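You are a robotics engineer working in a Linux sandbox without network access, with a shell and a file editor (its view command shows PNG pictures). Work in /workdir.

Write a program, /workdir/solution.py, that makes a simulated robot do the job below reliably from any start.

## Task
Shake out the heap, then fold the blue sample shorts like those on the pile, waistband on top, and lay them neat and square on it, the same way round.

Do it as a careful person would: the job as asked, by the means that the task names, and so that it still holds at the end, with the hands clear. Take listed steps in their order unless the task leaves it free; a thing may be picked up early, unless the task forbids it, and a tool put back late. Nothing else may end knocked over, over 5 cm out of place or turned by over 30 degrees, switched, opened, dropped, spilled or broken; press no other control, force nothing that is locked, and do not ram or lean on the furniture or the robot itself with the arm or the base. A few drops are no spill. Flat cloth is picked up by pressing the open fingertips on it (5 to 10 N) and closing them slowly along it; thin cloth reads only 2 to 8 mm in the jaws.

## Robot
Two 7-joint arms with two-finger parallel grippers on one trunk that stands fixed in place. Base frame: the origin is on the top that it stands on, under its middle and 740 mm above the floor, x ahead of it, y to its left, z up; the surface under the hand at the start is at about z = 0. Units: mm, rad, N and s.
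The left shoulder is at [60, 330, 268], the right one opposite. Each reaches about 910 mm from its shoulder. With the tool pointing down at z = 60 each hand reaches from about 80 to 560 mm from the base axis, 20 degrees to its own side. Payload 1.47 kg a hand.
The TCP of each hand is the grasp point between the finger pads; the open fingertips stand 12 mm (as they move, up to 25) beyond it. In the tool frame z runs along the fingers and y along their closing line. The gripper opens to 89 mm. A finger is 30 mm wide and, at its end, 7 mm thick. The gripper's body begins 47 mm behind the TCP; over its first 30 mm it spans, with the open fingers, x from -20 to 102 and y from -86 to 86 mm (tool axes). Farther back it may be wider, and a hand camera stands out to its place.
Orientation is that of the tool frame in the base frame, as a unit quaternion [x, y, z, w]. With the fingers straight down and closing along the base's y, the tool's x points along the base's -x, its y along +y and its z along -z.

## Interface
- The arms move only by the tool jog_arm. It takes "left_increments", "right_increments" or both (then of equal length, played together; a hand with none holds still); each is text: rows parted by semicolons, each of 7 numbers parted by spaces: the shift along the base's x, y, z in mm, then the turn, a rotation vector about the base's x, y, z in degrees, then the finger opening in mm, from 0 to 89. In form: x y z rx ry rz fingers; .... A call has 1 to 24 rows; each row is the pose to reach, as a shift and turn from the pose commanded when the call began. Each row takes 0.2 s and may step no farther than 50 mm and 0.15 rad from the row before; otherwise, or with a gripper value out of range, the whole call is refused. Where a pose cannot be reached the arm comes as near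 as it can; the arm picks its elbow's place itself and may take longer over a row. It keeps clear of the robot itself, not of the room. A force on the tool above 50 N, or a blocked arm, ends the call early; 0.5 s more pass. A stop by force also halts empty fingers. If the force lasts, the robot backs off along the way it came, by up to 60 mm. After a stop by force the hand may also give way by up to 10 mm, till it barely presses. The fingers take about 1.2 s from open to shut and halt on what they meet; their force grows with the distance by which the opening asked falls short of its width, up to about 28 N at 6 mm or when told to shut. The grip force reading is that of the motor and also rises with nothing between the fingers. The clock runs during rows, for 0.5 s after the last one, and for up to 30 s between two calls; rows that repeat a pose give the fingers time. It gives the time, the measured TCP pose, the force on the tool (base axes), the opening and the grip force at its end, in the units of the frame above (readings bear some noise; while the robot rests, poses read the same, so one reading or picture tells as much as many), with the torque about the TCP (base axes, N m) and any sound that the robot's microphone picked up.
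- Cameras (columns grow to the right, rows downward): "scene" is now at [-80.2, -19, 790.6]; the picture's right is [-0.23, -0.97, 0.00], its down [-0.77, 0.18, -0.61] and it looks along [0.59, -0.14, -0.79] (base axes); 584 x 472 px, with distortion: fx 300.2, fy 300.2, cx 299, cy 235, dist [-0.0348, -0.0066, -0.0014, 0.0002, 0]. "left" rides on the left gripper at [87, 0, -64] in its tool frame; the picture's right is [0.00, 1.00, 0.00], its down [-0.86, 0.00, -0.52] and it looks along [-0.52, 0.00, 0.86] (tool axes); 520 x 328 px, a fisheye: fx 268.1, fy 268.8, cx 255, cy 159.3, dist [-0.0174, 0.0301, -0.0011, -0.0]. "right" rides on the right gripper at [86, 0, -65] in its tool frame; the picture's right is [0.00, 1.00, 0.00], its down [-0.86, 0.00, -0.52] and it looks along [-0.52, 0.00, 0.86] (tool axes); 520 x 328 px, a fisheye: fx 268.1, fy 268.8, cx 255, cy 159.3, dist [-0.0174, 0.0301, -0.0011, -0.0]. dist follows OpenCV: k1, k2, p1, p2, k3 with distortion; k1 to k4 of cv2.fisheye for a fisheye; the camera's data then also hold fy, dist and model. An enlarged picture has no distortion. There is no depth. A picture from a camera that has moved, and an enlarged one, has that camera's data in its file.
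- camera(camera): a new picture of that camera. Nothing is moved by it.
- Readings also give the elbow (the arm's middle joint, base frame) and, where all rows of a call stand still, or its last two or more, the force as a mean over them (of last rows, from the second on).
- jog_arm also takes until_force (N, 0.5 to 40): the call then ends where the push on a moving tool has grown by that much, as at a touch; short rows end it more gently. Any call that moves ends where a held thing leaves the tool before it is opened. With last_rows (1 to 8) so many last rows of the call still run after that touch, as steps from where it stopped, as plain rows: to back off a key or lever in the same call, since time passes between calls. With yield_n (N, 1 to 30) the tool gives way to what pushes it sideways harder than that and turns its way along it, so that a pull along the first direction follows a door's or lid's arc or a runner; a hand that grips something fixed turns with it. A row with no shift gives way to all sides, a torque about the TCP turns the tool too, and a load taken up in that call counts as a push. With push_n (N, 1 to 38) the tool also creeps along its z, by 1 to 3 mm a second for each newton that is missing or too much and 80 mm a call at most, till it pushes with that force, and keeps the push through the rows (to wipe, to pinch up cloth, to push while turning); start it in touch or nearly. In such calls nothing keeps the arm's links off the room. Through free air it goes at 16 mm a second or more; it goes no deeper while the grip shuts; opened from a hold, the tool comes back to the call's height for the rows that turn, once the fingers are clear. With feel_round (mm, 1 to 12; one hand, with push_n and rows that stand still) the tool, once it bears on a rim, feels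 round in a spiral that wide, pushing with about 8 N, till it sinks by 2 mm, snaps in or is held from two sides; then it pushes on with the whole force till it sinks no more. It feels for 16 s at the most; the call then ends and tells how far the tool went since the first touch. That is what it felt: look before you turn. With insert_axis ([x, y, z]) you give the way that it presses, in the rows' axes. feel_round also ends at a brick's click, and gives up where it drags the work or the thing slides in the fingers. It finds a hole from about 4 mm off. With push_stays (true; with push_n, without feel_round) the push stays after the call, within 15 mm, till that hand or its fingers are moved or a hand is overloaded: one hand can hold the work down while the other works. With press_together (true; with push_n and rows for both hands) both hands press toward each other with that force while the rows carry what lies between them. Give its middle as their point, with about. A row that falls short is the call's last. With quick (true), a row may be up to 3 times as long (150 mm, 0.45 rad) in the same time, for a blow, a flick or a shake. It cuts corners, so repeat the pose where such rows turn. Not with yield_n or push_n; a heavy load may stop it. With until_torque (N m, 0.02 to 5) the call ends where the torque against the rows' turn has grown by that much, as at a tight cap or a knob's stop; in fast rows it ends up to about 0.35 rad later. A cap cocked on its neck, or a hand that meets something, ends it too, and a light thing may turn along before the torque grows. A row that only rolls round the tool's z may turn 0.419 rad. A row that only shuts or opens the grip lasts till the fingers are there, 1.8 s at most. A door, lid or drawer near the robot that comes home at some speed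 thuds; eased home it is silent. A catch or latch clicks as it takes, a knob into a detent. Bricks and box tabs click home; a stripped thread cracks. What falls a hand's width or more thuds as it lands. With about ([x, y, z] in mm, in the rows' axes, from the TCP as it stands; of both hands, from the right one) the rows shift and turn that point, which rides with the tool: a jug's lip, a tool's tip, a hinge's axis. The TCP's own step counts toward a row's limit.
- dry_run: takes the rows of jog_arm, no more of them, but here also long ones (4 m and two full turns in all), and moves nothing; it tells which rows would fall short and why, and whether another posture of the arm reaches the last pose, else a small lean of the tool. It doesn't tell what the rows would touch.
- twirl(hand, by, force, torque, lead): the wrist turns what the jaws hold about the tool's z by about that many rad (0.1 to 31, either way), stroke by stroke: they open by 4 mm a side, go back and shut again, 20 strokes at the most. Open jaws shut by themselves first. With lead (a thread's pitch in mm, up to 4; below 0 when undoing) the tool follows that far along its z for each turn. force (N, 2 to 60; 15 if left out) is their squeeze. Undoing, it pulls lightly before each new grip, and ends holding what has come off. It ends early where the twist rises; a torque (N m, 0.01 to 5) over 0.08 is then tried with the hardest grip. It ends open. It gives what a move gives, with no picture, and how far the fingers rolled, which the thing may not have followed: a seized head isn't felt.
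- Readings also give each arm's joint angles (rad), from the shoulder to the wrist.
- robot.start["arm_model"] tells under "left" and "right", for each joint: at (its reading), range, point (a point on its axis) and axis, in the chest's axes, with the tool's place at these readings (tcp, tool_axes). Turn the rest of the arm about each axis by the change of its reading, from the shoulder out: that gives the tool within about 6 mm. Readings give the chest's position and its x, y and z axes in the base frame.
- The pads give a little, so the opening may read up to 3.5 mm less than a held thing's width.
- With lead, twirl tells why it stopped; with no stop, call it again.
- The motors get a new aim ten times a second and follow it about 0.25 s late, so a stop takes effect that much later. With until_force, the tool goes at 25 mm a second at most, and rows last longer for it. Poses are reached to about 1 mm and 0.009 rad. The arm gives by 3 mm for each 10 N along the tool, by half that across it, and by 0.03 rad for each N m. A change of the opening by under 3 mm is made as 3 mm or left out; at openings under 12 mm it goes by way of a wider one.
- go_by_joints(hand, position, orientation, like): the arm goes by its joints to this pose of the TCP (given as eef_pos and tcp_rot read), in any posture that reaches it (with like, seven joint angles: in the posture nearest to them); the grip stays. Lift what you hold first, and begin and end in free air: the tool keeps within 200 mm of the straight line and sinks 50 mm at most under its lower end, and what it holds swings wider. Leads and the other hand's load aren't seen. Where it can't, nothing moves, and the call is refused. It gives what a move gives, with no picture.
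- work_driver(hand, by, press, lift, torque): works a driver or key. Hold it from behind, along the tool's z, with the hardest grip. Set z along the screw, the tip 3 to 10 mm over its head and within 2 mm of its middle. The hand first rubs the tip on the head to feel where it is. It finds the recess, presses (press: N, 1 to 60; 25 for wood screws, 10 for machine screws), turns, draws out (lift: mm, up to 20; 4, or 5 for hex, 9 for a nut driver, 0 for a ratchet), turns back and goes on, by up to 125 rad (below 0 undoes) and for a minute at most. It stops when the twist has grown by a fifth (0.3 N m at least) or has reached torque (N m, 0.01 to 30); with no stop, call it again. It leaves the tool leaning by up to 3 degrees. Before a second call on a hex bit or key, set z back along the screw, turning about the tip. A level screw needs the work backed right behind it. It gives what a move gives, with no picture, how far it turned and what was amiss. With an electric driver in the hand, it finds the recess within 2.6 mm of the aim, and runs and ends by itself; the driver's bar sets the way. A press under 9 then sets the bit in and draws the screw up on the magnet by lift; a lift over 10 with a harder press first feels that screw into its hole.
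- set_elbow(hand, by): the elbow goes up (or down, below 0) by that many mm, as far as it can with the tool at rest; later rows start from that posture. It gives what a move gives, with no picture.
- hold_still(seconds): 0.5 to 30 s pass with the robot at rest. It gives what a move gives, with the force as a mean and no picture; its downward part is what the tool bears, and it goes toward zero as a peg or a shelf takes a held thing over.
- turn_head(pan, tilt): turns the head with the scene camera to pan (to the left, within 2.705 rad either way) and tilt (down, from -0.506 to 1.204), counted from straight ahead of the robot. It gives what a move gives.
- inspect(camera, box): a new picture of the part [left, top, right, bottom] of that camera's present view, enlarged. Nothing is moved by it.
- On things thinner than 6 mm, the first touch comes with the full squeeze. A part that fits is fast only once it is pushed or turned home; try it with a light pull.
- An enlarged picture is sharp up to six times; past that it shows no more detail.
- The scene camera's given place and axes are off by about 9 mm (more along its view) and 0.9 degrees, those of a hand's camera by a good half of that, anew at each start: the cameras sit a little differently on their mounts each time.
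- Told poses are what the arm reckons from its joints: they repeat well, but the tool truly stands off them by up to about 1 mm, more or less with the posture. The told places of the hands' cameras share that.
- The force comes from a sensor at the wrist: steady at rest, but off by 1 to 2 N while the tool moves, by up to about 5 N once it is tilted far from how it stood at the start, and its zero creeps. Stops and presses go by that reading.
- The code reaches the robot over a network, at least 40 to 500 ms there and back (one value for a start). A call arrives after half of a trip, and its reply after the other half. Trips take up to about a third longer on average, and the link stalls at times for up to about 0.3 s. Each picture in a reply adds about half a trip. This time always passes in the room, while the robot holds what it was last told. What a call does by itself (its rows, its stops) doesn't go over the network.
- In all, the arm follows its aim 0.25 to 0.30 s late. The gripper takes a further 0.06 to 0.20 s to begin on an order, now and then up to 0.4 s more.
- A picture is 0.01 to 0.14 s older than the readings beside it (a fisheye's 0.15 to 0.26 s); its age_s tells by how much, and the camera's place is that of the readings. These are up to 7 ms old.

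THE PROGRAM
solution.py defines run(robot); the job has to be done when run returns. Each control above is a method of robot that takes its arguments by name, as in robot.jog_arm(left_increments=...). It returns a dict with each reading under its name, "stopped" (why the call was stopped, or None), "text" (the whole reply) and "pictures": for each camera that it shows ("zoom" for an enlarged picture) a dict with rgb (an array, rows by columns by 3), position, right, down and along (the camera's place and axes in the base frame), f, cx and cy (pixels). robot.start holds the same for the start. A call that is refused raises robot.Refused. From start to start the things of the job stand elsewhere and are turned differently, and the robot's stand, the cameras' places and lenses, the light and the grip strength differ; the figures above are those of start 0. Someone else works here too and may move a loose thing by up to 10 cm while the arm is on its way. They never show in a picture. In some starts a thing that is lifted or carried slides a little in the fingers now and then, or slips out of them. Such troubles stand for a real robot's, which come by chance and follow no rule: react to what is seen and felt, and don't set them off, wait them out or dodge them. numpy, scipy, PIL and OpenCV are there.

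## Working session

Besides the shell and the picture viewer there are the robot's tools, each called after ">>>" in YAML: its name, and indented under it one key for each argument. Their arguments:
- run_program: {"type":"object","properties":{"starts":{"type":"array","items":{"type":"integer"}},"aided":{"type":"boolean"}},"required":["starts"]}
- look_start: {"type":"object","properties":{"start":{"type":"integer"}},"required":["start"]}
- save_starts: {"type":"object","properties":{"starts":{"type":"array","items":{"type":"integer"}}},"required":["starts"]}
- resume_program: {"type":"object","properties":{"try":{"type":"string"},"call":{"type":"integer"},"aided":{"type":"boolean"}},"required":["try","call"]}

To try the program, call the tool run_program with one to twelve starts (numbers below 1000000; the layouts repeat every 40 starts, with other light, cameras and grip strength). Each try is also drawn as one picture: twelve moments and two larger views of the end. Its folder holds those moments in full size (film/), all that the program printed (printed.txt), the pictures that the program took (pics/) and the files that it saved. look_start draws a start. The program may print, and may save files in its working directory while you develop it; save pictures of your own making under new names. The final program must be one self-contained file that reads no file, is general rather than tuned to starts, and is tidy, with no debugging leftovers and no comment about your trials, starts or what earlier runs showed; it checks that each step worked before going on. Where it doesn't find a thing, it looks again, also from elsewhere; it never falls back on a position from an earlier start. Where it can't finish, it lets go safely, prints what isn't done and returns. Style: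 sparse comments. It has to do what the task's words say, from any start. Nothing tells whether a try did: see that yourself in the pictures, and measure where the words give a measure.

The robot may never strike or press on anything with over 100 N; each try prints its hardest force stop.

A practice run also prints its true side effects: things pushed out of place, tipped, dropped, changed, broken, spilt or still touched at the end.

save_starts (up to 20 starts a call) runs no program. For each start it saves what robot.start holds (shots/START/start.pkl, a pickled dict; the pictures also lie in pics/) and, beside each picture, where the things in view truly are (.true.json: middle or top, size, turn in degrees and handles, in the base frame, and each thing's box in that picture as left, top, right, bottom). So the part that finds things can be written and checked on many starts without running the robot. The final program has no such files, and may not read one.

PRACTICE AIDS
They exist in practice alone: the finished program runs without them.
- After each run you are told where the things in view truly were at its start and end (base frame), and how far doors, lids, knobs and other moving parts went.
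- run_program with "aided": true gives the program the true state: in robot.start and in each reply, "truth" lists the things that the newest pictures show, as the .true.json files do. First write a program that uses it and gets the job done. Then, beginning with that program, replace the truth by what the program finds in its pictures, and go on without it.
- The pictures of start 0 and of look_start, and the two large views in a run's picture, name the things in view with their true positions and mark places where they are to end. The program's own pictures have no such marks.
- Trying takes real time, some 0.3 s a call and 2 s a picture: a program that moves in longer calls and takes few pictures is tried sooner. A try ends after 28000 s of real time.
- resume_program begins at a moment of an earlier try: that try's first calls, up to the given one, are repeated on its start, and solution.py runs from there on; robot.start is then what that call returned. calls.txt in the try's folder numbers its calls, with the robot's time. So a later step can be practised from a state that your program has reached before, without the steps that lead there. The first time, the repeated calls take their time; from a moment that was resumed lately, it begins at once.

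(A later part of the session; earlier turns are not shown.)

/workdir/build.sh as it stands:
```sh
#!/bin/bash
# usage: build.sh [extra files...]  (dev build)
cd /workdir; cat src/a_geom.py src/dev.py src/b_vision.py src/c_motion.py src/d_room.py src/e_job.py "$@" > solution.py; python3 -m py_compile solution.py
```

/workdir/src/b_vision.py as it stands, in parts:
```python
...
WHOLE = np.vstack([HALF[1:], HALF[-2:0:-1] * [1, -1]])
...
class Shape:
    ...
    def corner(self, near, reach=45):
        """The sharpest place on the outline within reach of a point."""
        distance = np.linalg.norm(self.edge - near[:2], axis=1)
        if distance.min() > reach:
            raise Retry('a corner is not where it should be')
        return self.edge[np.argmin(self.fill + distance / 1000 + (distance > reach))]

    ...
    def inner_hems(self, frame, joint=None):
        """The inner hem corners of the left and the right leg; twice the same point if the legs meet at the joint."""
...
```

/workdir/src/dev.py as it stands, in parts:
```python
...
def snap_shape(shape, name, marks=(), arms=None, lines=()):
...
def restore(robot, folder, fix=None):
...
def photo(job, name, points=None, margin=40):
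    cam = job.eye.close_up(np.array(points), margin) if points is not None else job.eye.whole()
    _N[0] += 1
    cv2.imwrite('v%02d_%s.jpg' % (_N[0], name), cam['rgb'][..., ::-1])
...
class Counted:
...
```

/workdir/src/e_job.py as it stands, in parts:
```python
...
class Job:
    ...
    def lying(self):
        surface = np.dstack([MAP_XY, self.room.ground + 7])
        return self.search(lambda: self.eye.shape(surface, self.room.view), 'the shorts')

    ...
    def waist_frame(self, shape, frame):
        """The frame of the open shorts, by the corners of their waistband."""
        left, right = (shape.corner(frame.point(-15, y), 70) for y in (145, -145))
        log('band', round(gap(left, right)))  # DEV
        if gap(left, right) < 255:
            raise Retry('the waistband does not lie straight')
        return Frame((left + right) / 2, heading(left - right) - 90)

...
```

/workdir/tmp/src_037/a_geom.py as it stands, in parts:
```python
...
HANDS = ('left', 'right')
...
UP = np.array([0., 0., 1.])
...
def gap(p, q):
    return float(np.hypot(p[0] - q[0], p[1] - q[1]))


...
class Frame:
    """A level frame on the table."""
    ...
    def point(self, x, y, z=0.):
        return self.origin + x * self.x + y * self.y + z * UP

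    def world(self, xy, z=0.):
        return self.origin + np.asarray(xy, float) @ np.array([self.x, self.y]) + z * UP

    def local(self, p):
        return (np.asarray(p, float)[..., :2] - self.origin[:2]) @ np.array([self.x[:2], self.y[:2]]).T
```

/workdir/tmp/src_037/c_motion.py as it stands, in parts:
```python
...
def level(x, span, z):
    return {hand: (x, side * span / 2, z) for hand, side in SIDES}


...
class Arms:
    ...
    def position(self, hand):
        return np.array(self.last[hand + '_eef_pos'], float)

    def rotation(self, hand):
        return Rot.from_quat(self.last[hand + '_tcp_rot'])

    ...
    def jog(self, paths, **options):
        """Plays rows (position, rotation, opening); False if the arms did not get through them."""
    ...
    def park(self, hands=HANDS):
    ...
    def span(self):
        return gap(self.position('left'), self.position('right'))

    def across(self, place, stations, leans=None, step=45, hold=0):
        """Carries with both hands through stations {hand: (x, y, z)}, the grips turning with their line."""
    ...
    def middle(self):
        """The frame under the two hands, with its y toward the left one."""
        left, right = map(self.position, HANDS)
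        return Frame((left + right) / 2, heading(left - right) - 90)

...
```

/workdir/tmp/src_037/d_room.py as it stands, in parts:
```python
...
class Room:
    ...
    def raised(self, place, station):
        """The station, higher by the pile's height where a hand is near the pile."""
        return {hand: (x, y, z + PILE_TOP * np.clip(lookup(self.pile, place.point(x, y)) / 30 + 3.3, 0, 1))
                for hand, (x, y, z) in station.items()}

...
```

```bash
cd /workdir && python3 - <<'E'
import cv2,glob,numpy as np
sets=[('041_start146',10),('041_start146',19),('041_start149',21),('041_start149',30),('041_start153',None),('041_start150',None)]
rows=[]
for r,k in sets:
    fs=sorted(glob.glob(f'runs/{r}/v*.jpg'))
    if k is None: k=int([f for f in fs if f.endswith('open.jpg')][-1].split('/')[-1][1:3])-2
    ims=[cv2.imread(glob.glob(f'runs/{r}/v{k+i:02d}_*.jpg')[0]) for i in range(3)]
    rows.append(np.vstack([cv2.resize(ims[0][100:700,100:700],(330,330),interpolation=cv2.INTER_AREA),cv2.resize(ims[1][60:560,150:650],(330,330),interpolation=cv2.INTER_AREA),cv2.resize(ims[2][100:800,50:750],(330,330),interpolation=cv2.INTER_AREA)]))
cv2.imwrite('tmp/a.jpg',np.hstack(rows),[1,92])
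E
```

```text
(no output)
```

View /workdir/tmp/a.jpg

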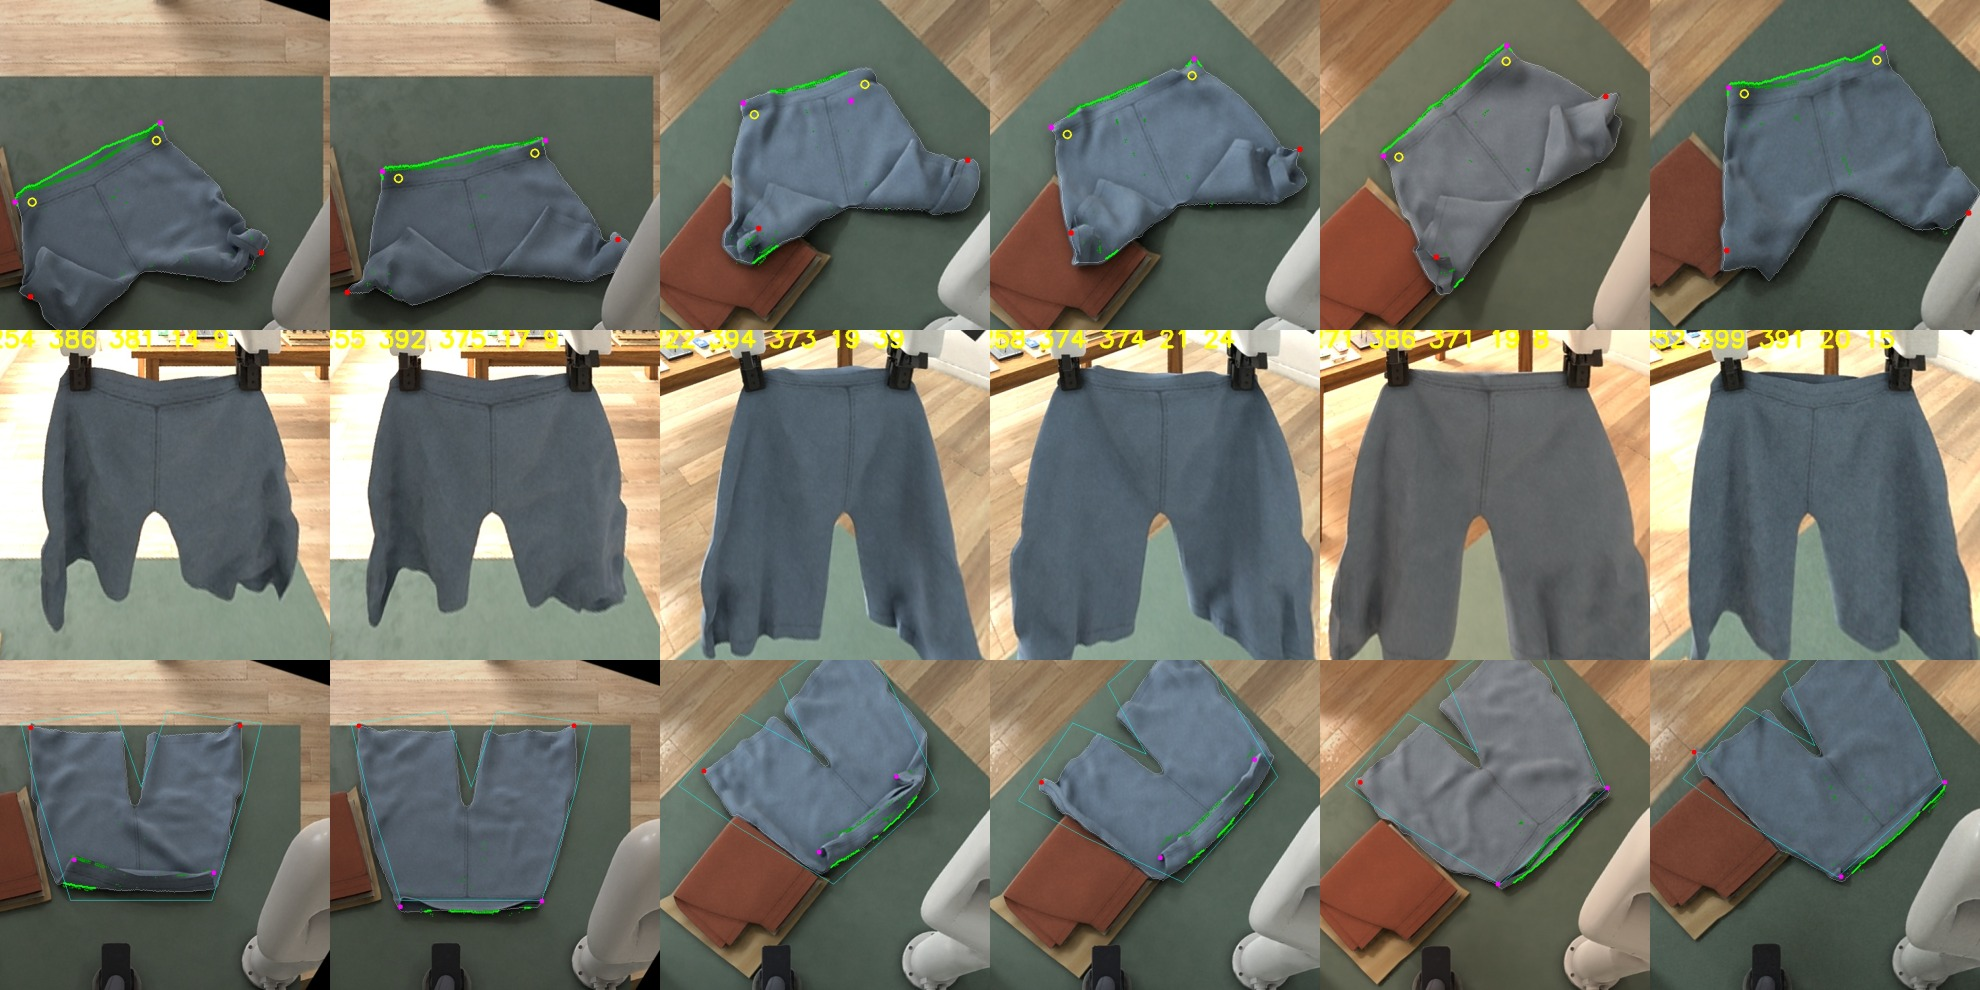

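```bash
cd /workdir && cp -r src tmp/src_041 && grep -n -A12 "^lay (4[0-9][0-9], 12" runs/037_start133/log.txt | head -14 | cut -c1-160; grep STEP runs/037_start133/log.txt; cat > tmp/x8.py <<'E'
def run(robot):
    robot = Counted(robot)
    job = restore(robot, _RUN); arms = job.arms
    m = arms.middle(); place = Frame(m.point(-_X, 0), m.yaw); span = arms.span()
    arms.across(place, [job.room.raised(place, level(x, span, z)) for x, z in _WAY], step=30)
    photo(job, 'z', [place.point(x, y, z) for x in (0, 150) for y in (-150, 150) for z in (0, 100)])
    arms.jog({h: [(arms.position(h) + dx * place.x + dz * UP, arms.rotation(h), w) for dx, dz, w in _ROWS] for h in HANDS})
    photo(job, 'z', [place.point(x, y, z) for x in (0, 150) for y in (-150, 150) for z in (0, 100)])
    arms.park()
    shape = job.lying(); snap_shape(shape, 'open', lines=[place.world(WHOLE)])
    f = job.waist_frame(shape, place)
    print('band', gap(*[shape.corner(place.point(-15, y), 70) for y in (145, -145)]), f.local(shape.inner_hems(f)), place.local(f.origin))
E
cat > tmp/p.py <<'E'
_RUN, _X = '041_start146', 430
_WAY = [(430, 290), (290, 290), (70, 105)]
_ROWS = [(-20, -12, 0), (-40, -24, 0), (-60, -34, 50), (-80, -40, 50), (-95, -42, 50)]
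E
./build.sh tmp/p.py tmp/x8.py
```

```text
124:lay (430, 127.7502446181611, 420) [190. -80.   0.] 0.0
125-l t123.0 [620.  48. 420.] err [ 0. -1. -0.] face -90 [14. -7.] F [ 0.  0. -1.] w 4.0 g 26.9 q 0.6 0.4 -0.3 1.1 0.1 1.4 -1.2 el-392 852s
126-r t123.0 [ 620. -208.  420.] err [-0. -0. -0.] face -90 [6. 1.] F [ 0.  0. -1.] w 5.2 g 26.7 q 0.0 0.3 0.2 1.1 -0.1 1.6 1.8 el-405 852s
127-l t128.5 [260.  48. 105.] err [0. 1. 0.] face -90 [-0.  0.] F [ 0.  0. -1.] w 4.0 g 27.0 q 1.0 -0.2 -0.0 2.7 0.0 0.7 -0.6 el-249 893s
128-r t128.5 [ 260. -208.  105.] err [-0.  0.  0.] face -90 [-7. -4.] F [ 0.  0. -1.] w 5.2 g 26.9 q 0.2 -0.6 0.4 2.9 0.2 1.0 1.9 el-146 893s
129-l t129.7 [225.  48.  80.] err [-0. -1.  0.] face -90 [ 0. -0.] F [ 0. -0. -0.] w 4.0 g 27.1 q 1.0 -0.2 0.1 2.7 0.0 0.6 -0.5 el-248 903s
130-r t129.7 [ 225. -208.   80.] err [0. 0. 0.] face -90 [-15. -11.] F [ 0.  1. -1.] w 5.2 g 27.3 q 0.2 -0.4 0.5 2.9 0.2 1.0 2.0 el-178 903s
131-l t132.0 [180.  47.  80.] err [-0.  0.  0.] face -90 [0. 0.] F [ 0.  1. -0.] w 50.0 g 0.0 q 1.1 -0.3 0.1 2.8 0.1 0.6 -0.4 el-233 915s
132-r t132.0 [ 180. -207.   80.] err [-0. -1. -0.] face -90 [-15. -11.] F [-0.  0. -0.] w 50.5 g 0.0 q 0.3 -0.6 0.5 3.0 0.3 1.1 2.1 el-130 915s
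133-l t134.2 [450. 420. 380.] err [0. 1. 0.] face 13 [ 0. -0.] F [ 0.  0. -0.] w 88.8 g 0.0 q 0.3 -0.3 -0.5 1.9 -0.1 1.5 0.1 el-226 919s
134-r t134.2 [ 640. -440.  380.] err [0. 0. 0.] face -11 [ 3. -1.] F [ 0.  0. -0.] w 88.8 g 0.0 q 0.0 0.4 -0.3 1.1 0.1 1.6 -0.1 el-429 919s
135-STEP halve after call 92 t 134.2
136-   truth open 0.83 top 49.0 corners [[555, 128, 15], [544, -316, 10], [231, -237, 16], [263, 59, 29]] neck [247.0, -82.0, 5.0]
STEP open_out after call 17 t 17.7
STEP open_out after call 72 t 97.2
STEP halve after call 92 t 134.2
STEP open_out after call 109 t 153.4
STEP open_out after call 149 t 209.2
STEP halve after call 169 t 252.2
STEP open_out after call 177 t 257.7
STEP open_out after call 217 t 318.3
```

>>> resume_program:
  try: "041_start146"
  call: 92
  aided: true

```text
start 146: the program ran to its end; ended at 174 s after 11 calls; force stops 0; side effects: none; picture: runs/042_start146/film.png
truly, at the start (base frame, mm): blue sample shorts middle [317.0, -167.0, 28.0], its own corners (two of the hem, then the upper outer ends) [[313.0, -135.0, 1.0], [321.0, -231.0, 1.0], [310.0, -221.0, 15.0], [281.0, -198.0, 1.0]], the middle of its top edge [335.0, -247.0, 41.0], 24% lying open
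truly, at the end (base frame, mm): blue sample shorts middle [349.0, -40.0, 5.0], its own corners (two of the hem, then the upper outer ends) [[552.0, 179.0, 15.0], [552.0, -258.0, 14.0], [172.0, -198.0, 17.0], [167.0, 94.0, 23.0]], the middle of its top edge [166.0, -50.0, 15.0], 92% lying open; folded shorts middle [295.0, 314.0, 30.0], turned 104.0 degrees; folded shorts middle [291.0, 307.0, 14.0], turned 102.0 degrees; sample board middle [292.0, 308.0, 3.0], turned 103.0 degrees
band 290.2481696755382 [[385.  25.]
 [371. -32.]] [-26.   1.]
```

```bash
cd /workdir && sed -n '87p' runs/037_start133/calls.txt; sed -n '248p' runs/041_start149/calls.txt; sed -n '178p' runs/041_start149/calls.txt; grep "^lay " runs/041_start149/log.txt; cat > tmp/p.py <<'E'
_CASES = {156: ('041_start146', 430), 123: ('037_start133', 430), 371: ('041_start149', 470)}
_WAY = [(290, 290), (70, 105)]
_ROWS = [(-20, -12, 0), (-40, -24, 0), (-60, -34, 50), (-80, -40, 50), (-95, -42, 50)]
E
python3 - <<'E'
s=open('/workdir/tmp/x8.py').read()
s=s.replace("    job = restore","    _RUN, _X = _CASES[round(robot.start['clock'])]\n    job = restore").replace("for x, z in _WAY]","for x, z in [(_X, 290)] + _WAY]")
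open('/workdir/tmp/x8.py','w').write(s)
E
./build.sh tmp/p.py tmp/x8.py
```

```text
87 123.0 s jog_arm
248 370.8 s jog_arm
178 265.0 s jog_arm
lay (440, 221.10009045678837, 420) [ 325. -155.    0.] 18.0
lay (470, 94.58267547495154, 420) [ 325. -215.    0.] 42.0
lay (470, 105.74550817883473, 420) [ 325. -215.    0.] 42.0
lay (440, 239.25008359455174, 420) [ 325. -155.    0.] 18.0
lay (470, 111.1911080077899, 420) [ 325. -230.    0.] 42.0
lay (440, 235.55033963040682, 420) [ 325. -155.    0.] 18.0
lay (470, 129.39484147368472, 420) [ 340. -260.    0.] 48.0
lay (440, 233.85000534530678, 420) [ 325. -155.    0.] 18.0
```

>>> resume_program:
  try: "037_start133"
  call: 87
  aided: true

```text
start 133: the program ran to its end; ended at 136 s after 11 calls; force stops 0; side effects: none; picture: runs/043_start133/film.png
truly, at the start (base frame, mm): blue sample shorts middle [319.0, -173.0, 28.0], its own corners (two of the hem, then the upper outer ends) [[323.0, -205.0, 1.0], [315.0, -109.0, 1.0], [326.0, -119.0, 15.0], [355.0, -142.0, 1.0]], the middle of its top edge [301.0, -93.0, 41.0], 24% lying open; folded shorts middle [325.0, 274.0, 30.0], turned 73.0 degrees
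truly, at the end (base frame, mm): blue sample shorts middle [344.0, -81.0, 5.0], its own corners (two of the hem, then the upper outer ends) [[551.0, 130.0, 15.0], [539.0, -316.0, 10.0], [174.0, -232.0, 26.0], [169.0, 67.0, 20.0]], the middle of its top edge [161.0, -75.0, 18.0], 91% lying open; folded shorts middle [325.0, 274.0, 30.0], turned 73.0 degrees; folded shorts middle [318.0, 270.0, 14.0], turned 70.0 degrees; sample board middle [319.0, 271.0, 3.0], turned 71.0 degrees
band 300.2399040767233 [[375.  11.]
 [363. -39.]] [-24.  -3.]
```

```bash
cd /workdir && grep -n -B26 -A22 "RETRY the cloth slipped" runs/041_start154/log.txt | cut -c1-150; grep -h "waist cost" runs/03[67]*/log.txt runs/041*/log.txt | tr '\n' ';'; cat tmp/t6.py | head -60
```

```text
311-   truth open 0.14 top 771.0 corners [[405, -112, 236], [422, -56, 735], [288, -65, 443], [433, 28, 266]] neck [370.0, 26.0, 353.0]
312-   truth open 0.14 top 771.0 corners [[398, -113, 236], [422, -56, 735], [283, -60, 444], [433, 22, 265]] neck [370.0, 24.0, 353.0]
313-   truth open 0.14 top 771.0 corners [[397, -108, 235], [422, -56, 735], [279, -53, 445], [434, 25, 266]] neck [371.0, 27.0, 353.0]
314-   truth open 0.14 top 771.0 corners [[401, -103, 235], [422, -56, 735], [279, -46, 445], [436, 33, 267]] neck [372.0, 32.0, 354.0]
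315-l t297.3 [372. 134. 296.] err [0. 1. 0.] face 90 [  0. -70.] F [ 0. -0.  0.] w 88.9 g 0.1 q 0.0 -0.4 -0.1 2.6 1.2 1.4 1.0 el-564 1767s
316-   truth open 0.14 top 770.0 corners [[409, -95, 233], [422, -56, 735], [284, -47, 443], [440, 40, 268]] neck [375.0, 37.0, 354.0]
317-   truth open 0.14 top 771.0 corners [[407, -97, 234], [422, -56, 735], [285, -49, 443], [440, 37, 268]] neck [376.0, 36.0, 354.0]
318-   truth open 0.14 top 771.0 corners [[405, -103, 235], [422, -56, 735], [286, -55, 443], [438, 34, 267]] neck [373.0, 32.0, 354.0]
319-   truth open 0.14 top 771.0 corners [[406, -108, 235], [422, -56, 735], [286, -61, 443], [434, 31, 267]] neck [370.0, 27.0, 353.0]
320-TIP right views 9 L 514 est-true H [ 9. 24.  1.] off [ -8. -54.] second W [ 32. 136.  32.] swing [12. 18.  3.]
321-l t300.7 [412. -91. 274.] err [-0. -0. -0.] face 90 [ -0. -70.] F [-0.  0.  0.] w 88.9 g 0.1 q 0.3 -0.0 0.3 2.3 1.7 0.9 0.9 el-618 1791s
322-l t306.4 [412. -92. 274.] err [ 0. -0.  0.] face 90 [ -0. -70.] F [-0. -0.  0.] w 2.1 g 2.9 q 0.3 -0.0 0.3 2.3 1.7 0.9 0.9 el-618 1825s
323-CATCH 38 w 2.1 g 2.9
324-l t308.3 [410. 160. 520.] err [0. 1. 0.] face 90 [ 0. -0.] F [ 0. -0. -0.] w 2.1 g 2.6 q 0.1 -0.1 0.3 1.3 0.0 2.0 2.0 el-613 1841s
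325-r t308.3 [ 410. -260.  520.] err [-1.  1.  1.] face -90 [-1. -1.] F [-0.  0. -1.] w 2.8 g 20.9 q -0.6 -0.2 0.6 1.4 0.1 2.0 1.6 el-168 1841s
326-l t312.1 [410. 161. 520.] err [ 0. -0. -1.] face 90 [0. 0.] F [-0. -1. -0.] w 2.1 g 2.7 q 0.1 -0.1 0.3 1.3 0.0 2.0 2.0 el-613 1863s
327-r t312.1 [ 409. -260.  521.] err [-1.  0. -0.] face -90 [-10.  -3.] F [-0.  0. -1.] w 2.8 g 20.8 q -0.5 -0.0 0.7 1.1 -0.0 2.2 1.8 el-188 1863s
328-   truth open 0.18 top 542.0 corners [[380, 142, 454], [405, -272, 508], [380, -251, 182], [421, 40, 116]] neck [387.0, -101.0, 133.0]
329-HANG -H 420 65 11 337 403
330-   truth open 0.17 top 542.0 corners [[378, 142, 455], [405, -272, 508], [376, -251, 183], [399, 41, 116]] neck [376.0, -101.0, 134.0]
331-BOTTOM 478 [np.int64(415), np.int64(435), np.int64(450), np.int64(460), np.int64(410)]
332-arrange 46 [{' [ 295. -170.    0.] 12.0
333-lay (500, 210.003148785917, 420) [ 295. -170.    0.] 12.0
334-l t317.2 [740. 139. 420.] err [-0.  0.  2.] face 102 [29. -8.] F [ 0. -0.  0.] w 0.7 g 0.1 q 0.1 0.5 0.2 1.1 -0.1 1.1 2.1 el-712 1894s
335-r t317.2 [ 828. -271.  420.] err [-0.  1.  2.] face -78 [44.  3.] F [ 0. -1. -1.] w 2.8 g 20.8 q -0.3 0.6 0.7 1.1 -0.5 0.8 1.7 el-267 1894s
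336-    ['stopped in row 10 (left hand): the held thing left the tool; the commanded pose is now the measured one']
337:RETRY the cloth slipped out of the fingers
338-l t318.9 [740. 139. 422.] err [ 0.  0. -0.] face 102 [29. -8.] F [ 0. -0.  0.] w 50.4 g 0.1 q 0.1 0.5 0.2 1.1 -0.1 1.1 2.1 el-712 1903s
339-l t321.5 [450. 420. 380.] err [-0. -0.  1.] face 13 [-0. -0.] F [-0. -1.  0.] w 88.9 g 0.1 q -0.3 -0.2 0.0 1.9 0.0 1.5 -0.0 el-593 1915s
340-r t322.3 [ 828. -270.  422.] err [ 0. -1.  0.] face -78 [44.  3.] F [-0. -1. -1.] w 2.8 g 21.3 q -0.3 0.6 0.7 1.1 -0.5 0.8 1.7 el-267 1918s
341-arrange 0 Non [ 415. -155.    0.] 0.0
342-r t327.7 [ 415. -155.  511.] err [-0. -0. -0.] face 26 [4. 2.] F [ 0. -0. -1.] w 2.8 g 20.6 q -0.6 -0.3 0.8 1.4 0.2 1.8 -0.2 el-173 1938s
343-r t330.3 [ 415. -155.  110.] err [-0.  1.  0.] face 26 [0. 0.] F [-0. -0.  0.] w 2.8 g 20.7 q -0.7 -0.1 1.1 2.5 0.2 0.7 -0.1 el-190 1949s
344-l t331.9 [450. 420. 381.] err [0. 0. 0.] face 13 [-0. -0.] F [-0. -0.  0.] w 50.0 g 0.1 q -0.3 -0.2 0.0 1.9 0.0 1.5 -0.0 el-593 1955s
345-r t331.9 [ 415. -154.  110.] err [ 1. -0. -0.] face 26 [0. 0.] F [-0. -0.  0.] w 50.0 g 0.0 q -0.7 -0.1 1.1 2.5 0.2 0.7 -0.1 el-191 1955s
346-l t334.0 [450. 420. 380.] err [ 0. -0. -1.] face 13 [ 0. -0.] F [ 0. -0.  0.] w 88.9 g 0.0 q -0.3 -0.3 0.0 1.9 0.0 1.5 -0.0 el-591 1962s
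347-r t334.0 [ 640. -440.  380.] err [-1. -0.  0.] face -11 [ 3. -1.] F [-0. -0. -0.] w 88.9 g 0.0 q -0.7 0.5 0.8 1.1 -0.4 1.6 0.2 el-202 1962s
348-STEP open_out after call 245 t 335.7
349-   truth open 0.2 top 113.0 corners [[408, -191, 1], [449, -147, 80], [419, -262, 8], [376, -119, 2]] neck [322.0, -155.0, 2.0]
350-   truth open 0.2 top 113.0 corners [[408, -191, 1], [449, -147, 80], [419, -262, 8], [376, -119, 2]] neck [322.0, -155.0, 2.0]
351-take one 0.24
352-l t338.6 [ 451. -118.   70.] err [-0.  0.  0.] face -116 [0. 0.] F [-0. -0.  0.] w 44.1 g 0.2 q 0.5 0.7 0.5 1.7 -0.4 0.9 -0.9 el-658 1972s
353-l t340.4 [ 451. -118.   30.] err [ 1. -1.  8.] face -116 [-0. -1.] F [-1.  2. 13.] w 44.4 g 2.1 q 0.5 0.7 0.5 1.7 -0.4 0.8 -0.9 el-661 1981s
354-l t348.8 [ 452. -119.   38.] err [ 1.  1. -0.] face -116 [ 0. -1.] F [-0.  1.  9.] w 4.9 g 3.9 q 0.5 0.7 0.5 1.7 -0.4 0.8 -0.9 el-661 2028s
355-l t350.7 [ 453. -119.   37.] err [-0. -0. -0.] face -116 [ 0. -0.] F [-0.  2.  8.] w 3.1 g 20.8 q 0.5 0.7 0.5 1.7 -0.4 0.8 -0.9 el-660 2038s
356-l t352.0 [ 453. -119.  220.] err [-2.  2. -6.] face -116 [ 0. -0.] F [-0. -0. -1.] w 3.1 g 20.8 q 0.4 0.5 0.5 1.5 -0.3 1.2 -1.0 el-648 2044s
357-hang place [410. -50.   0.] 36.50931356925794
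358-l t356.2 [410. -50. 750.] err [ 0. -1.  0.] face 90 [ 38. -42.] F [-0. -0. -1.] w 2.8 g 21.3 q 0.2 -0.1 0.5 1.1 0.1 1.2 2.3 el-600 2060s
359-l t358.8 [410. -51. 750.] err [0. 0. 0.] face 90 [ 38. -42.] F [ 0. -0. -1.] w 3.1 g 20.4 q 0.2 -0.1 0.6 1.0 0.1 1.2 2.3 el-599 2071s
waist cost 2 283 247;waist cost 0 301 265;waist cost 0 278 242;waist cost 0 291 255;waist cost 0 286 250;waist cost 0 269 233;waist cost 4 262 226;waist cost 3 287 251;waist cost 0 287 251;waist cost 7 273 237;waist cost 0 294 258;waist cost 0 300 264;waist cost 4 291 255;waist cost 1 291 255;waist cost 0 288 252;waist cost 0 326 254;waist cost 0 289 253;waist cost 0 276 240;waist cost 0 293 257;waist cost 0 296 260;waist cost 0 297 261;waist cost 0 298 262;waist cost 0 280 244;waist cost 2 298 250;waist cost 0 295 259;waist cost 1 292 256;waist cost 5 276 240;waist cost 0 288 252;waist cost 0 289 253;waist cost 0 298 262;waist cost 0 287 251;waist cost 0 221 185;waist cost 12 242 206;waist cost 0 245 209;waist cost 0 287 251;waist cost 0 285 249;waist cost 0 287 251;waist cost 3 292 244;waist cost 0 242 206;waist cost 0 297 261;waist cost 0 303 267;waist cost 2 280 244;exec(open('/workdir/tmp/fake.py').read().split("if __name__=='__main__':\n  for folder")[0])
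P={0: ([239.0, 113.0], 153.0), 1: ([234.0, 145.0], 150.0), 2:([371,298],91), 3: ([306.0, 154.0], 82.0), 4: ([306.0, 280.0], 74.0), 5: ([288.0, 97.0], 146.0), 6: ([399.0, 283.0], 100.0), 7: ([325.0, 227.0], 66.0), 8: ([213.0, 167.0], 135.0), 9: ([255.0, 119.0], 116.0), 10: ([301.0, 263.0], 67.0), 11: ([214.0, 157.0], 159.0), 12: ([197.0, 114.0], 134.0), 13: ([325.0, 274.0], 73.0), 14: ([185.0, 159.0], 140.0), 15: ([332.0, 199.0], 108.0), 16: ([208.0, 138.0], 157.0), 17: ([228.0, 178.0], 135.0), 18: ([275.0, 134.0], 128.0), 19: ([303.0, 99.0], 129.0), 20: ([223.0, 139.0], 117.0), 21: ([259.0, 114.0], 142.0), 22: ([316.0, 148.0], 105.0), 23: ([224.0, 175.0], 138.0), 24: ([253.0, 130.0], 123.0), 25: ([217.0, 174.0], 132.0), 27: ([176.0, 139.0], 144.0), 28: ([268.0, 100.0], 138.0), 29: ([214.0, 80.0], 142.0), 30: ([295.0, 148.0], 134.0), 31: ([304.0, 124.0], 142.0), 32: ([321.0, 201.0], 67.0), 33: ([206.0, 128.0], 136.0), 34: ([185.0, 114.0], 135.0), 35: ([313.0, 160.0], 93.0), 36: ([310.0, 218.0], 76.0), 37: ([200.0, 112.0], 139.0), 38: ([288.0, 120.0], 144.0), 39: ([301.0, 83.0], 131.0)}
B=(2,3,4,6,7,10,13,15,22,26,32,35,36)
ST={0:(810,-158,790),1:(847,-121,795),2:(776,-122,791)}
def synth(s):
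    k,s=divmod(s,100)
    j=Job(Fake()); t=Table.__new__(Table); Frame.__init__(t,*(((560,-388),90) if s in B else (ST[k][:2],135))); t.wall=760 if s in B else ST[k][2]
    j.arms.table=t; j.pile=Frame(*P[s]); j.room=Room(j.arms,np.ones((560,650),bool),j.pile); j.survey=lambda:j.pile
    return j
snap_packet=lambda *a:None; Job.packet=lambda s:None
def flat(frame,poly):
    sh=Shape.__new__(Shape); sh.mask=polygon_mask(frame.world(poly)); sh.cells=MAP_XY[sh.mask]; sh.edge=outline(sh.mask); return sh
if __name__=='__main__':
  for s in ([int(a) for a in sys.argv[1:]] or P):
    j=synth(s); out=[]; log=lambda *a:out.append(' '.join(map(str,a))[:60]) if a[0][:5] in('BLOCK',) else None
    mins=[]
    def log_jog(a,g): mins.append((arms_apart({h:(a.position(h),*a.stance(h)) for h in HANDS}),*[np.linalg.norm(a.stance(h)[1]) for h in HANDS]))
    try:
        hold={h:np.array(p) for h,p in level(400,260,0).items()}
        st=[level(x,265,z) for x,z in [(470, 420), (470,290),(290,290), (70, 105), (0,LOW)]]
        _,f=j.room.arrange([(None,yaw,(yaw/20)**2,dict(cloth=scatter(WHOLE) - [25, 0], pairs=[[(-10, 0), (320, 0)]],bare=[(320, y) for y in (-70, 0, 70)],holds=st,beyond=[(410, y) for y in (-150, 0, 150)])) for yaw in range(-60,61,6)])
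        ov=lambda fr,poly:' %d%%'%(100*(lookup(j.room.bare,fr.world(scatter(poly)))<0).mean()); g=j.hang_halves(f.point(-5,0),f.point(330,0)); out.append(ov(f,WHOLE-[25,0])+ov(g,HALF)); out.append('open %s %d half %s %d'%(f.origin[:2],f.yaw,g.origin[:2],g.yaw)); mins.clear()
        j.stack(flat(g,HALF*[1,0.93]),g)
    except Retry as e: out.append('RETRY '+str(e))
    print(s,' | '.join(out),'min %d'%min(m[0] for m in mins), 'lean',np.array(mins[-3][1:]))
```

```bash
cd /workdir && grep -h "^CATCH" runs/03[3-7]*/log.txt runs/041*/log.txt | awk '{ if ($4>0.5 && $6<15) print; n++ } END {print n}'; grep -h "^CATCH" runs/03[3-7]*/log.txt runs/041*/log.txt | awk '{printf "%s:%s ", $2,$4}'; grep -n "" runs/041_start154/calls.txt | sed -n 228,236p; grep -c "RETRY the cloth slipped" runs/03[3-7]*/log.txt runs/041*/log.txt | grep -v ":0"
```

```text
CATCH 14 w 3.3 g 9.5
CATCH 14 w 2.1 g 8.2
CATCH 20 w 0.8 g 0.1
CATCH 14 w 2.8 g 8.9
CATCH 14 w 3.2 g 7.8
CATCH 14 w 2.1 g 9.2
CATCH 14 w 2.9 g 7.6
CATCH 20 w 2.4 g 6.1
CATCH 14 w 1.6 g 9.8
CATCH 14 w 3.6 g 7.9
CATCH 14 w 1.9 g 7.4
CATCH 14 w 3.0 g 10.2
CATCH 14 w 3.0 g 13.0
CATCH 14 w 2.9 g 9.0
CATCH 14 w 2.9 g 13.5
CATCH 17 w 3.6 g 5.8
CATCH 17 w 2.7 g 5.6
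CATCH 17 w 2.9 g 3.4
CATCH 17 w 2.4 g 5.4
CATCH 17 w 2.4 g 6.3
CATCH 17 w 2.9 g 9.4
CATCH 17 w 2.8 g 8.9
CATCH 17 w 3.2 g 8.2
CATCH 17 w 3.2 g 4.4
CATCH 17 w 3.1 g 13.5
CATCH 17 w 1.0 g 5.2
CATCH 22 w 3.1 g 5.6
CATCH 17 w 2.8 g 4.7
CATCH 17 w 2.1 g 7.2
CATCH 17 w 2.7 g 13.1
CATCH 24 w 2.9 g 5.4
CATCH 31 w 2.1 g 4.6
CATCH 24 w 4.8 g 3.1
CATCH 24 w 2.4 g 7.3
CATCH 24 w 3.3 g 8.3
CATCH 24 w 2.9 g 9.0
CATCH 24 w 2.4 g 6.4
CATCH 24 w 2.4 g 3.4
CATCH 24 w 3.6 g 11.6
CATCH 24 w 2.3 g 3.6
CATCH 24 w 3.6 g 6.8
CATCH 24 w 2.7 g 9.1
CATCH 24 w 3.5 g 6.4
CATCH 24 w 2.7 g 6.0
CATCH 24 w 1.9 g 3.3
CATCH 24 w 4.2 g 10.0
CATCH 24 w 3.0 g 14.4
CATCH 24 w 3.3 g 3.5
CATCH 24 w 2.7 g 8.2
CATCH 24 w 2.7 g 7.9
CATCH 24 w 2.6 g 9.0
CATCH 24 w 3.3 g 2.4
CATCH 24 w 3.1 g 2.8
CATCH 24 w 3.1 g 11.6
CATCH 24 w 2.9 g 9.6
CATCH 24 w 3.2 g 10.9
CATCH 24 w 2.8 g 3.0
CATCH 24 w 3.1 g 5.6
CATCH 24 w 3.1 g 12.9
CATCH 24 w 4.4 g 4.8
CATCH 24 w 2.9 g 8.6
CATCH 24 w 2.9 g 9.0
CATCH 24 w 2.4 g 4.2
CATCH 24 w 3.3 g 4.0
CATCH 24 w 1.9 g 2.5
CATCH 24 w 3.1 g 3.4
CATCH 24 w 2.9 g 4.9
CATCH 24 w 2.9 g 9.7
CATCH 24 w 1.9 g 7.5
CATCH 24 w 2.7 g 9.7
CATCH 31 w 1.1 g 6.1
CATCH 24 w 3.1 g 4.6
CATCH 31 w 2.8 g 8.8
CATCH 24 w 3.2 g 3.1
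CATCH 24 w 2.4 g 5.6
CATCH 24 w 3.1 g 3.3
CATCH 24 w 3.5 g 6.4
CATCH 38 w 2.1 g 2.9
CATCH 24 w 3.1 g 4.0
CATCH 24 w 2.8 g 10.2
165
14:2.1 14:2.4 14:3.3 14:2.1 14:7.2 14:0.0 20:0.8 14:2.8 14:3.2 14:2.0 14:2.1 14:0.0 20:0.0 28:0.0 14:2.9 14:2.4 14:2.4 14:0.0 20:0.0 28:0.0 14:0.0 20:2.4 14:8.0 14:0.0 20:1.9 14:3.2 14:1.6 14:3.6 14:2.4 14:2.0 14:1.9 14:3.0 14:3.0 14:2.9 14:0.0 20:2.0 14:2.9 17:2.4 17:3.6 17:2.4 17:2.7 17:8.6 17:2.9 17:2.4 17:1.6 17:2.4 17:0.0 22:1.6 17:7.6 17:1.9 17:2.9 17:2.8 17:1.6 17:2.4 17:3.2 17:6.9 17:0.0 22:0.0 28:0.5 17:3.2 17:2.3 17:3.1 17:2.0 17:2.5 17:2.8 17:1.0 22:3.1 17:2.8 17:1.9 17:2.1 17:0.0 22:2.5 17:2.3 17:2.7 24:3.9 24:2.9 24:0.0 31:2.1 24:4.8 24:2.8 24:2.5 24:2.5 24:4.0 24:2.4 24:3.3 24:2.9 24:2.4 24:2.4 24:2.3 24:3.6 24:2.3 24:3.6 24:1.6 24:2.7 24:3.5 24:2.7 24:2.7 24:1.9 24:4.2 24:2.3 24:3.0 24:3.3 24:2.2 24:2.7 24:2.7 24:2.7 24:4.3 24:2.3 24:2.6 24:2.3 24:3.3 24:3.1 24:2.3 24:2.3 24:2.3 24:3.1 24:3.1 24:0.0 31:0.8 38:0.8 24:2.9 24:8.7 24:3.2 24:2.8 24:2.8 24:2.4 24:3.1 24:3.1 24:4.4 24:2.9 24:2.9 24:9.5 24:1.5 24:2.4 24:3.3 24:1.9 24:1.9 24:3.6 24:3.1 24:2.4 24:2.9 24:2.9 24:1.9 24:2.7 24:0.0 31:1.1 24:2.8 24:3.1 24:0.0 31:2.8 24:3.2 24:3.2 24:2.4 24:3.1 24:3.5 24:8.0 24:0.0 31:0.0 38:2.1 24:2.1 24:3.1 24:2.8 24:2.1 24:9.6 24:2.1 228:228 297.9 s camera
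229:229 300.7 s jog_arm
230:230 300.8 s camera
231:231 306.4 s jog_arm
232:232 308.3 s jog_arm
233:233 312.1 s jog_arm
234:234 312.2 s inspect
235:235 312.3 s inspect
236:236 317.2 s jog_arm
runs/033_start0/log.txt:1
runs/033_start29/log.txt:1
runs/033_start36/log.txt:2
runs/033_start9/log.txt:1
runs/035_start80/log.txt:1
runs/036_start122/log.txt:1
runs/037_start132/log.txt:1
runs/037_start134/log.txt:1
runs/041_start154/log.txt:1
```

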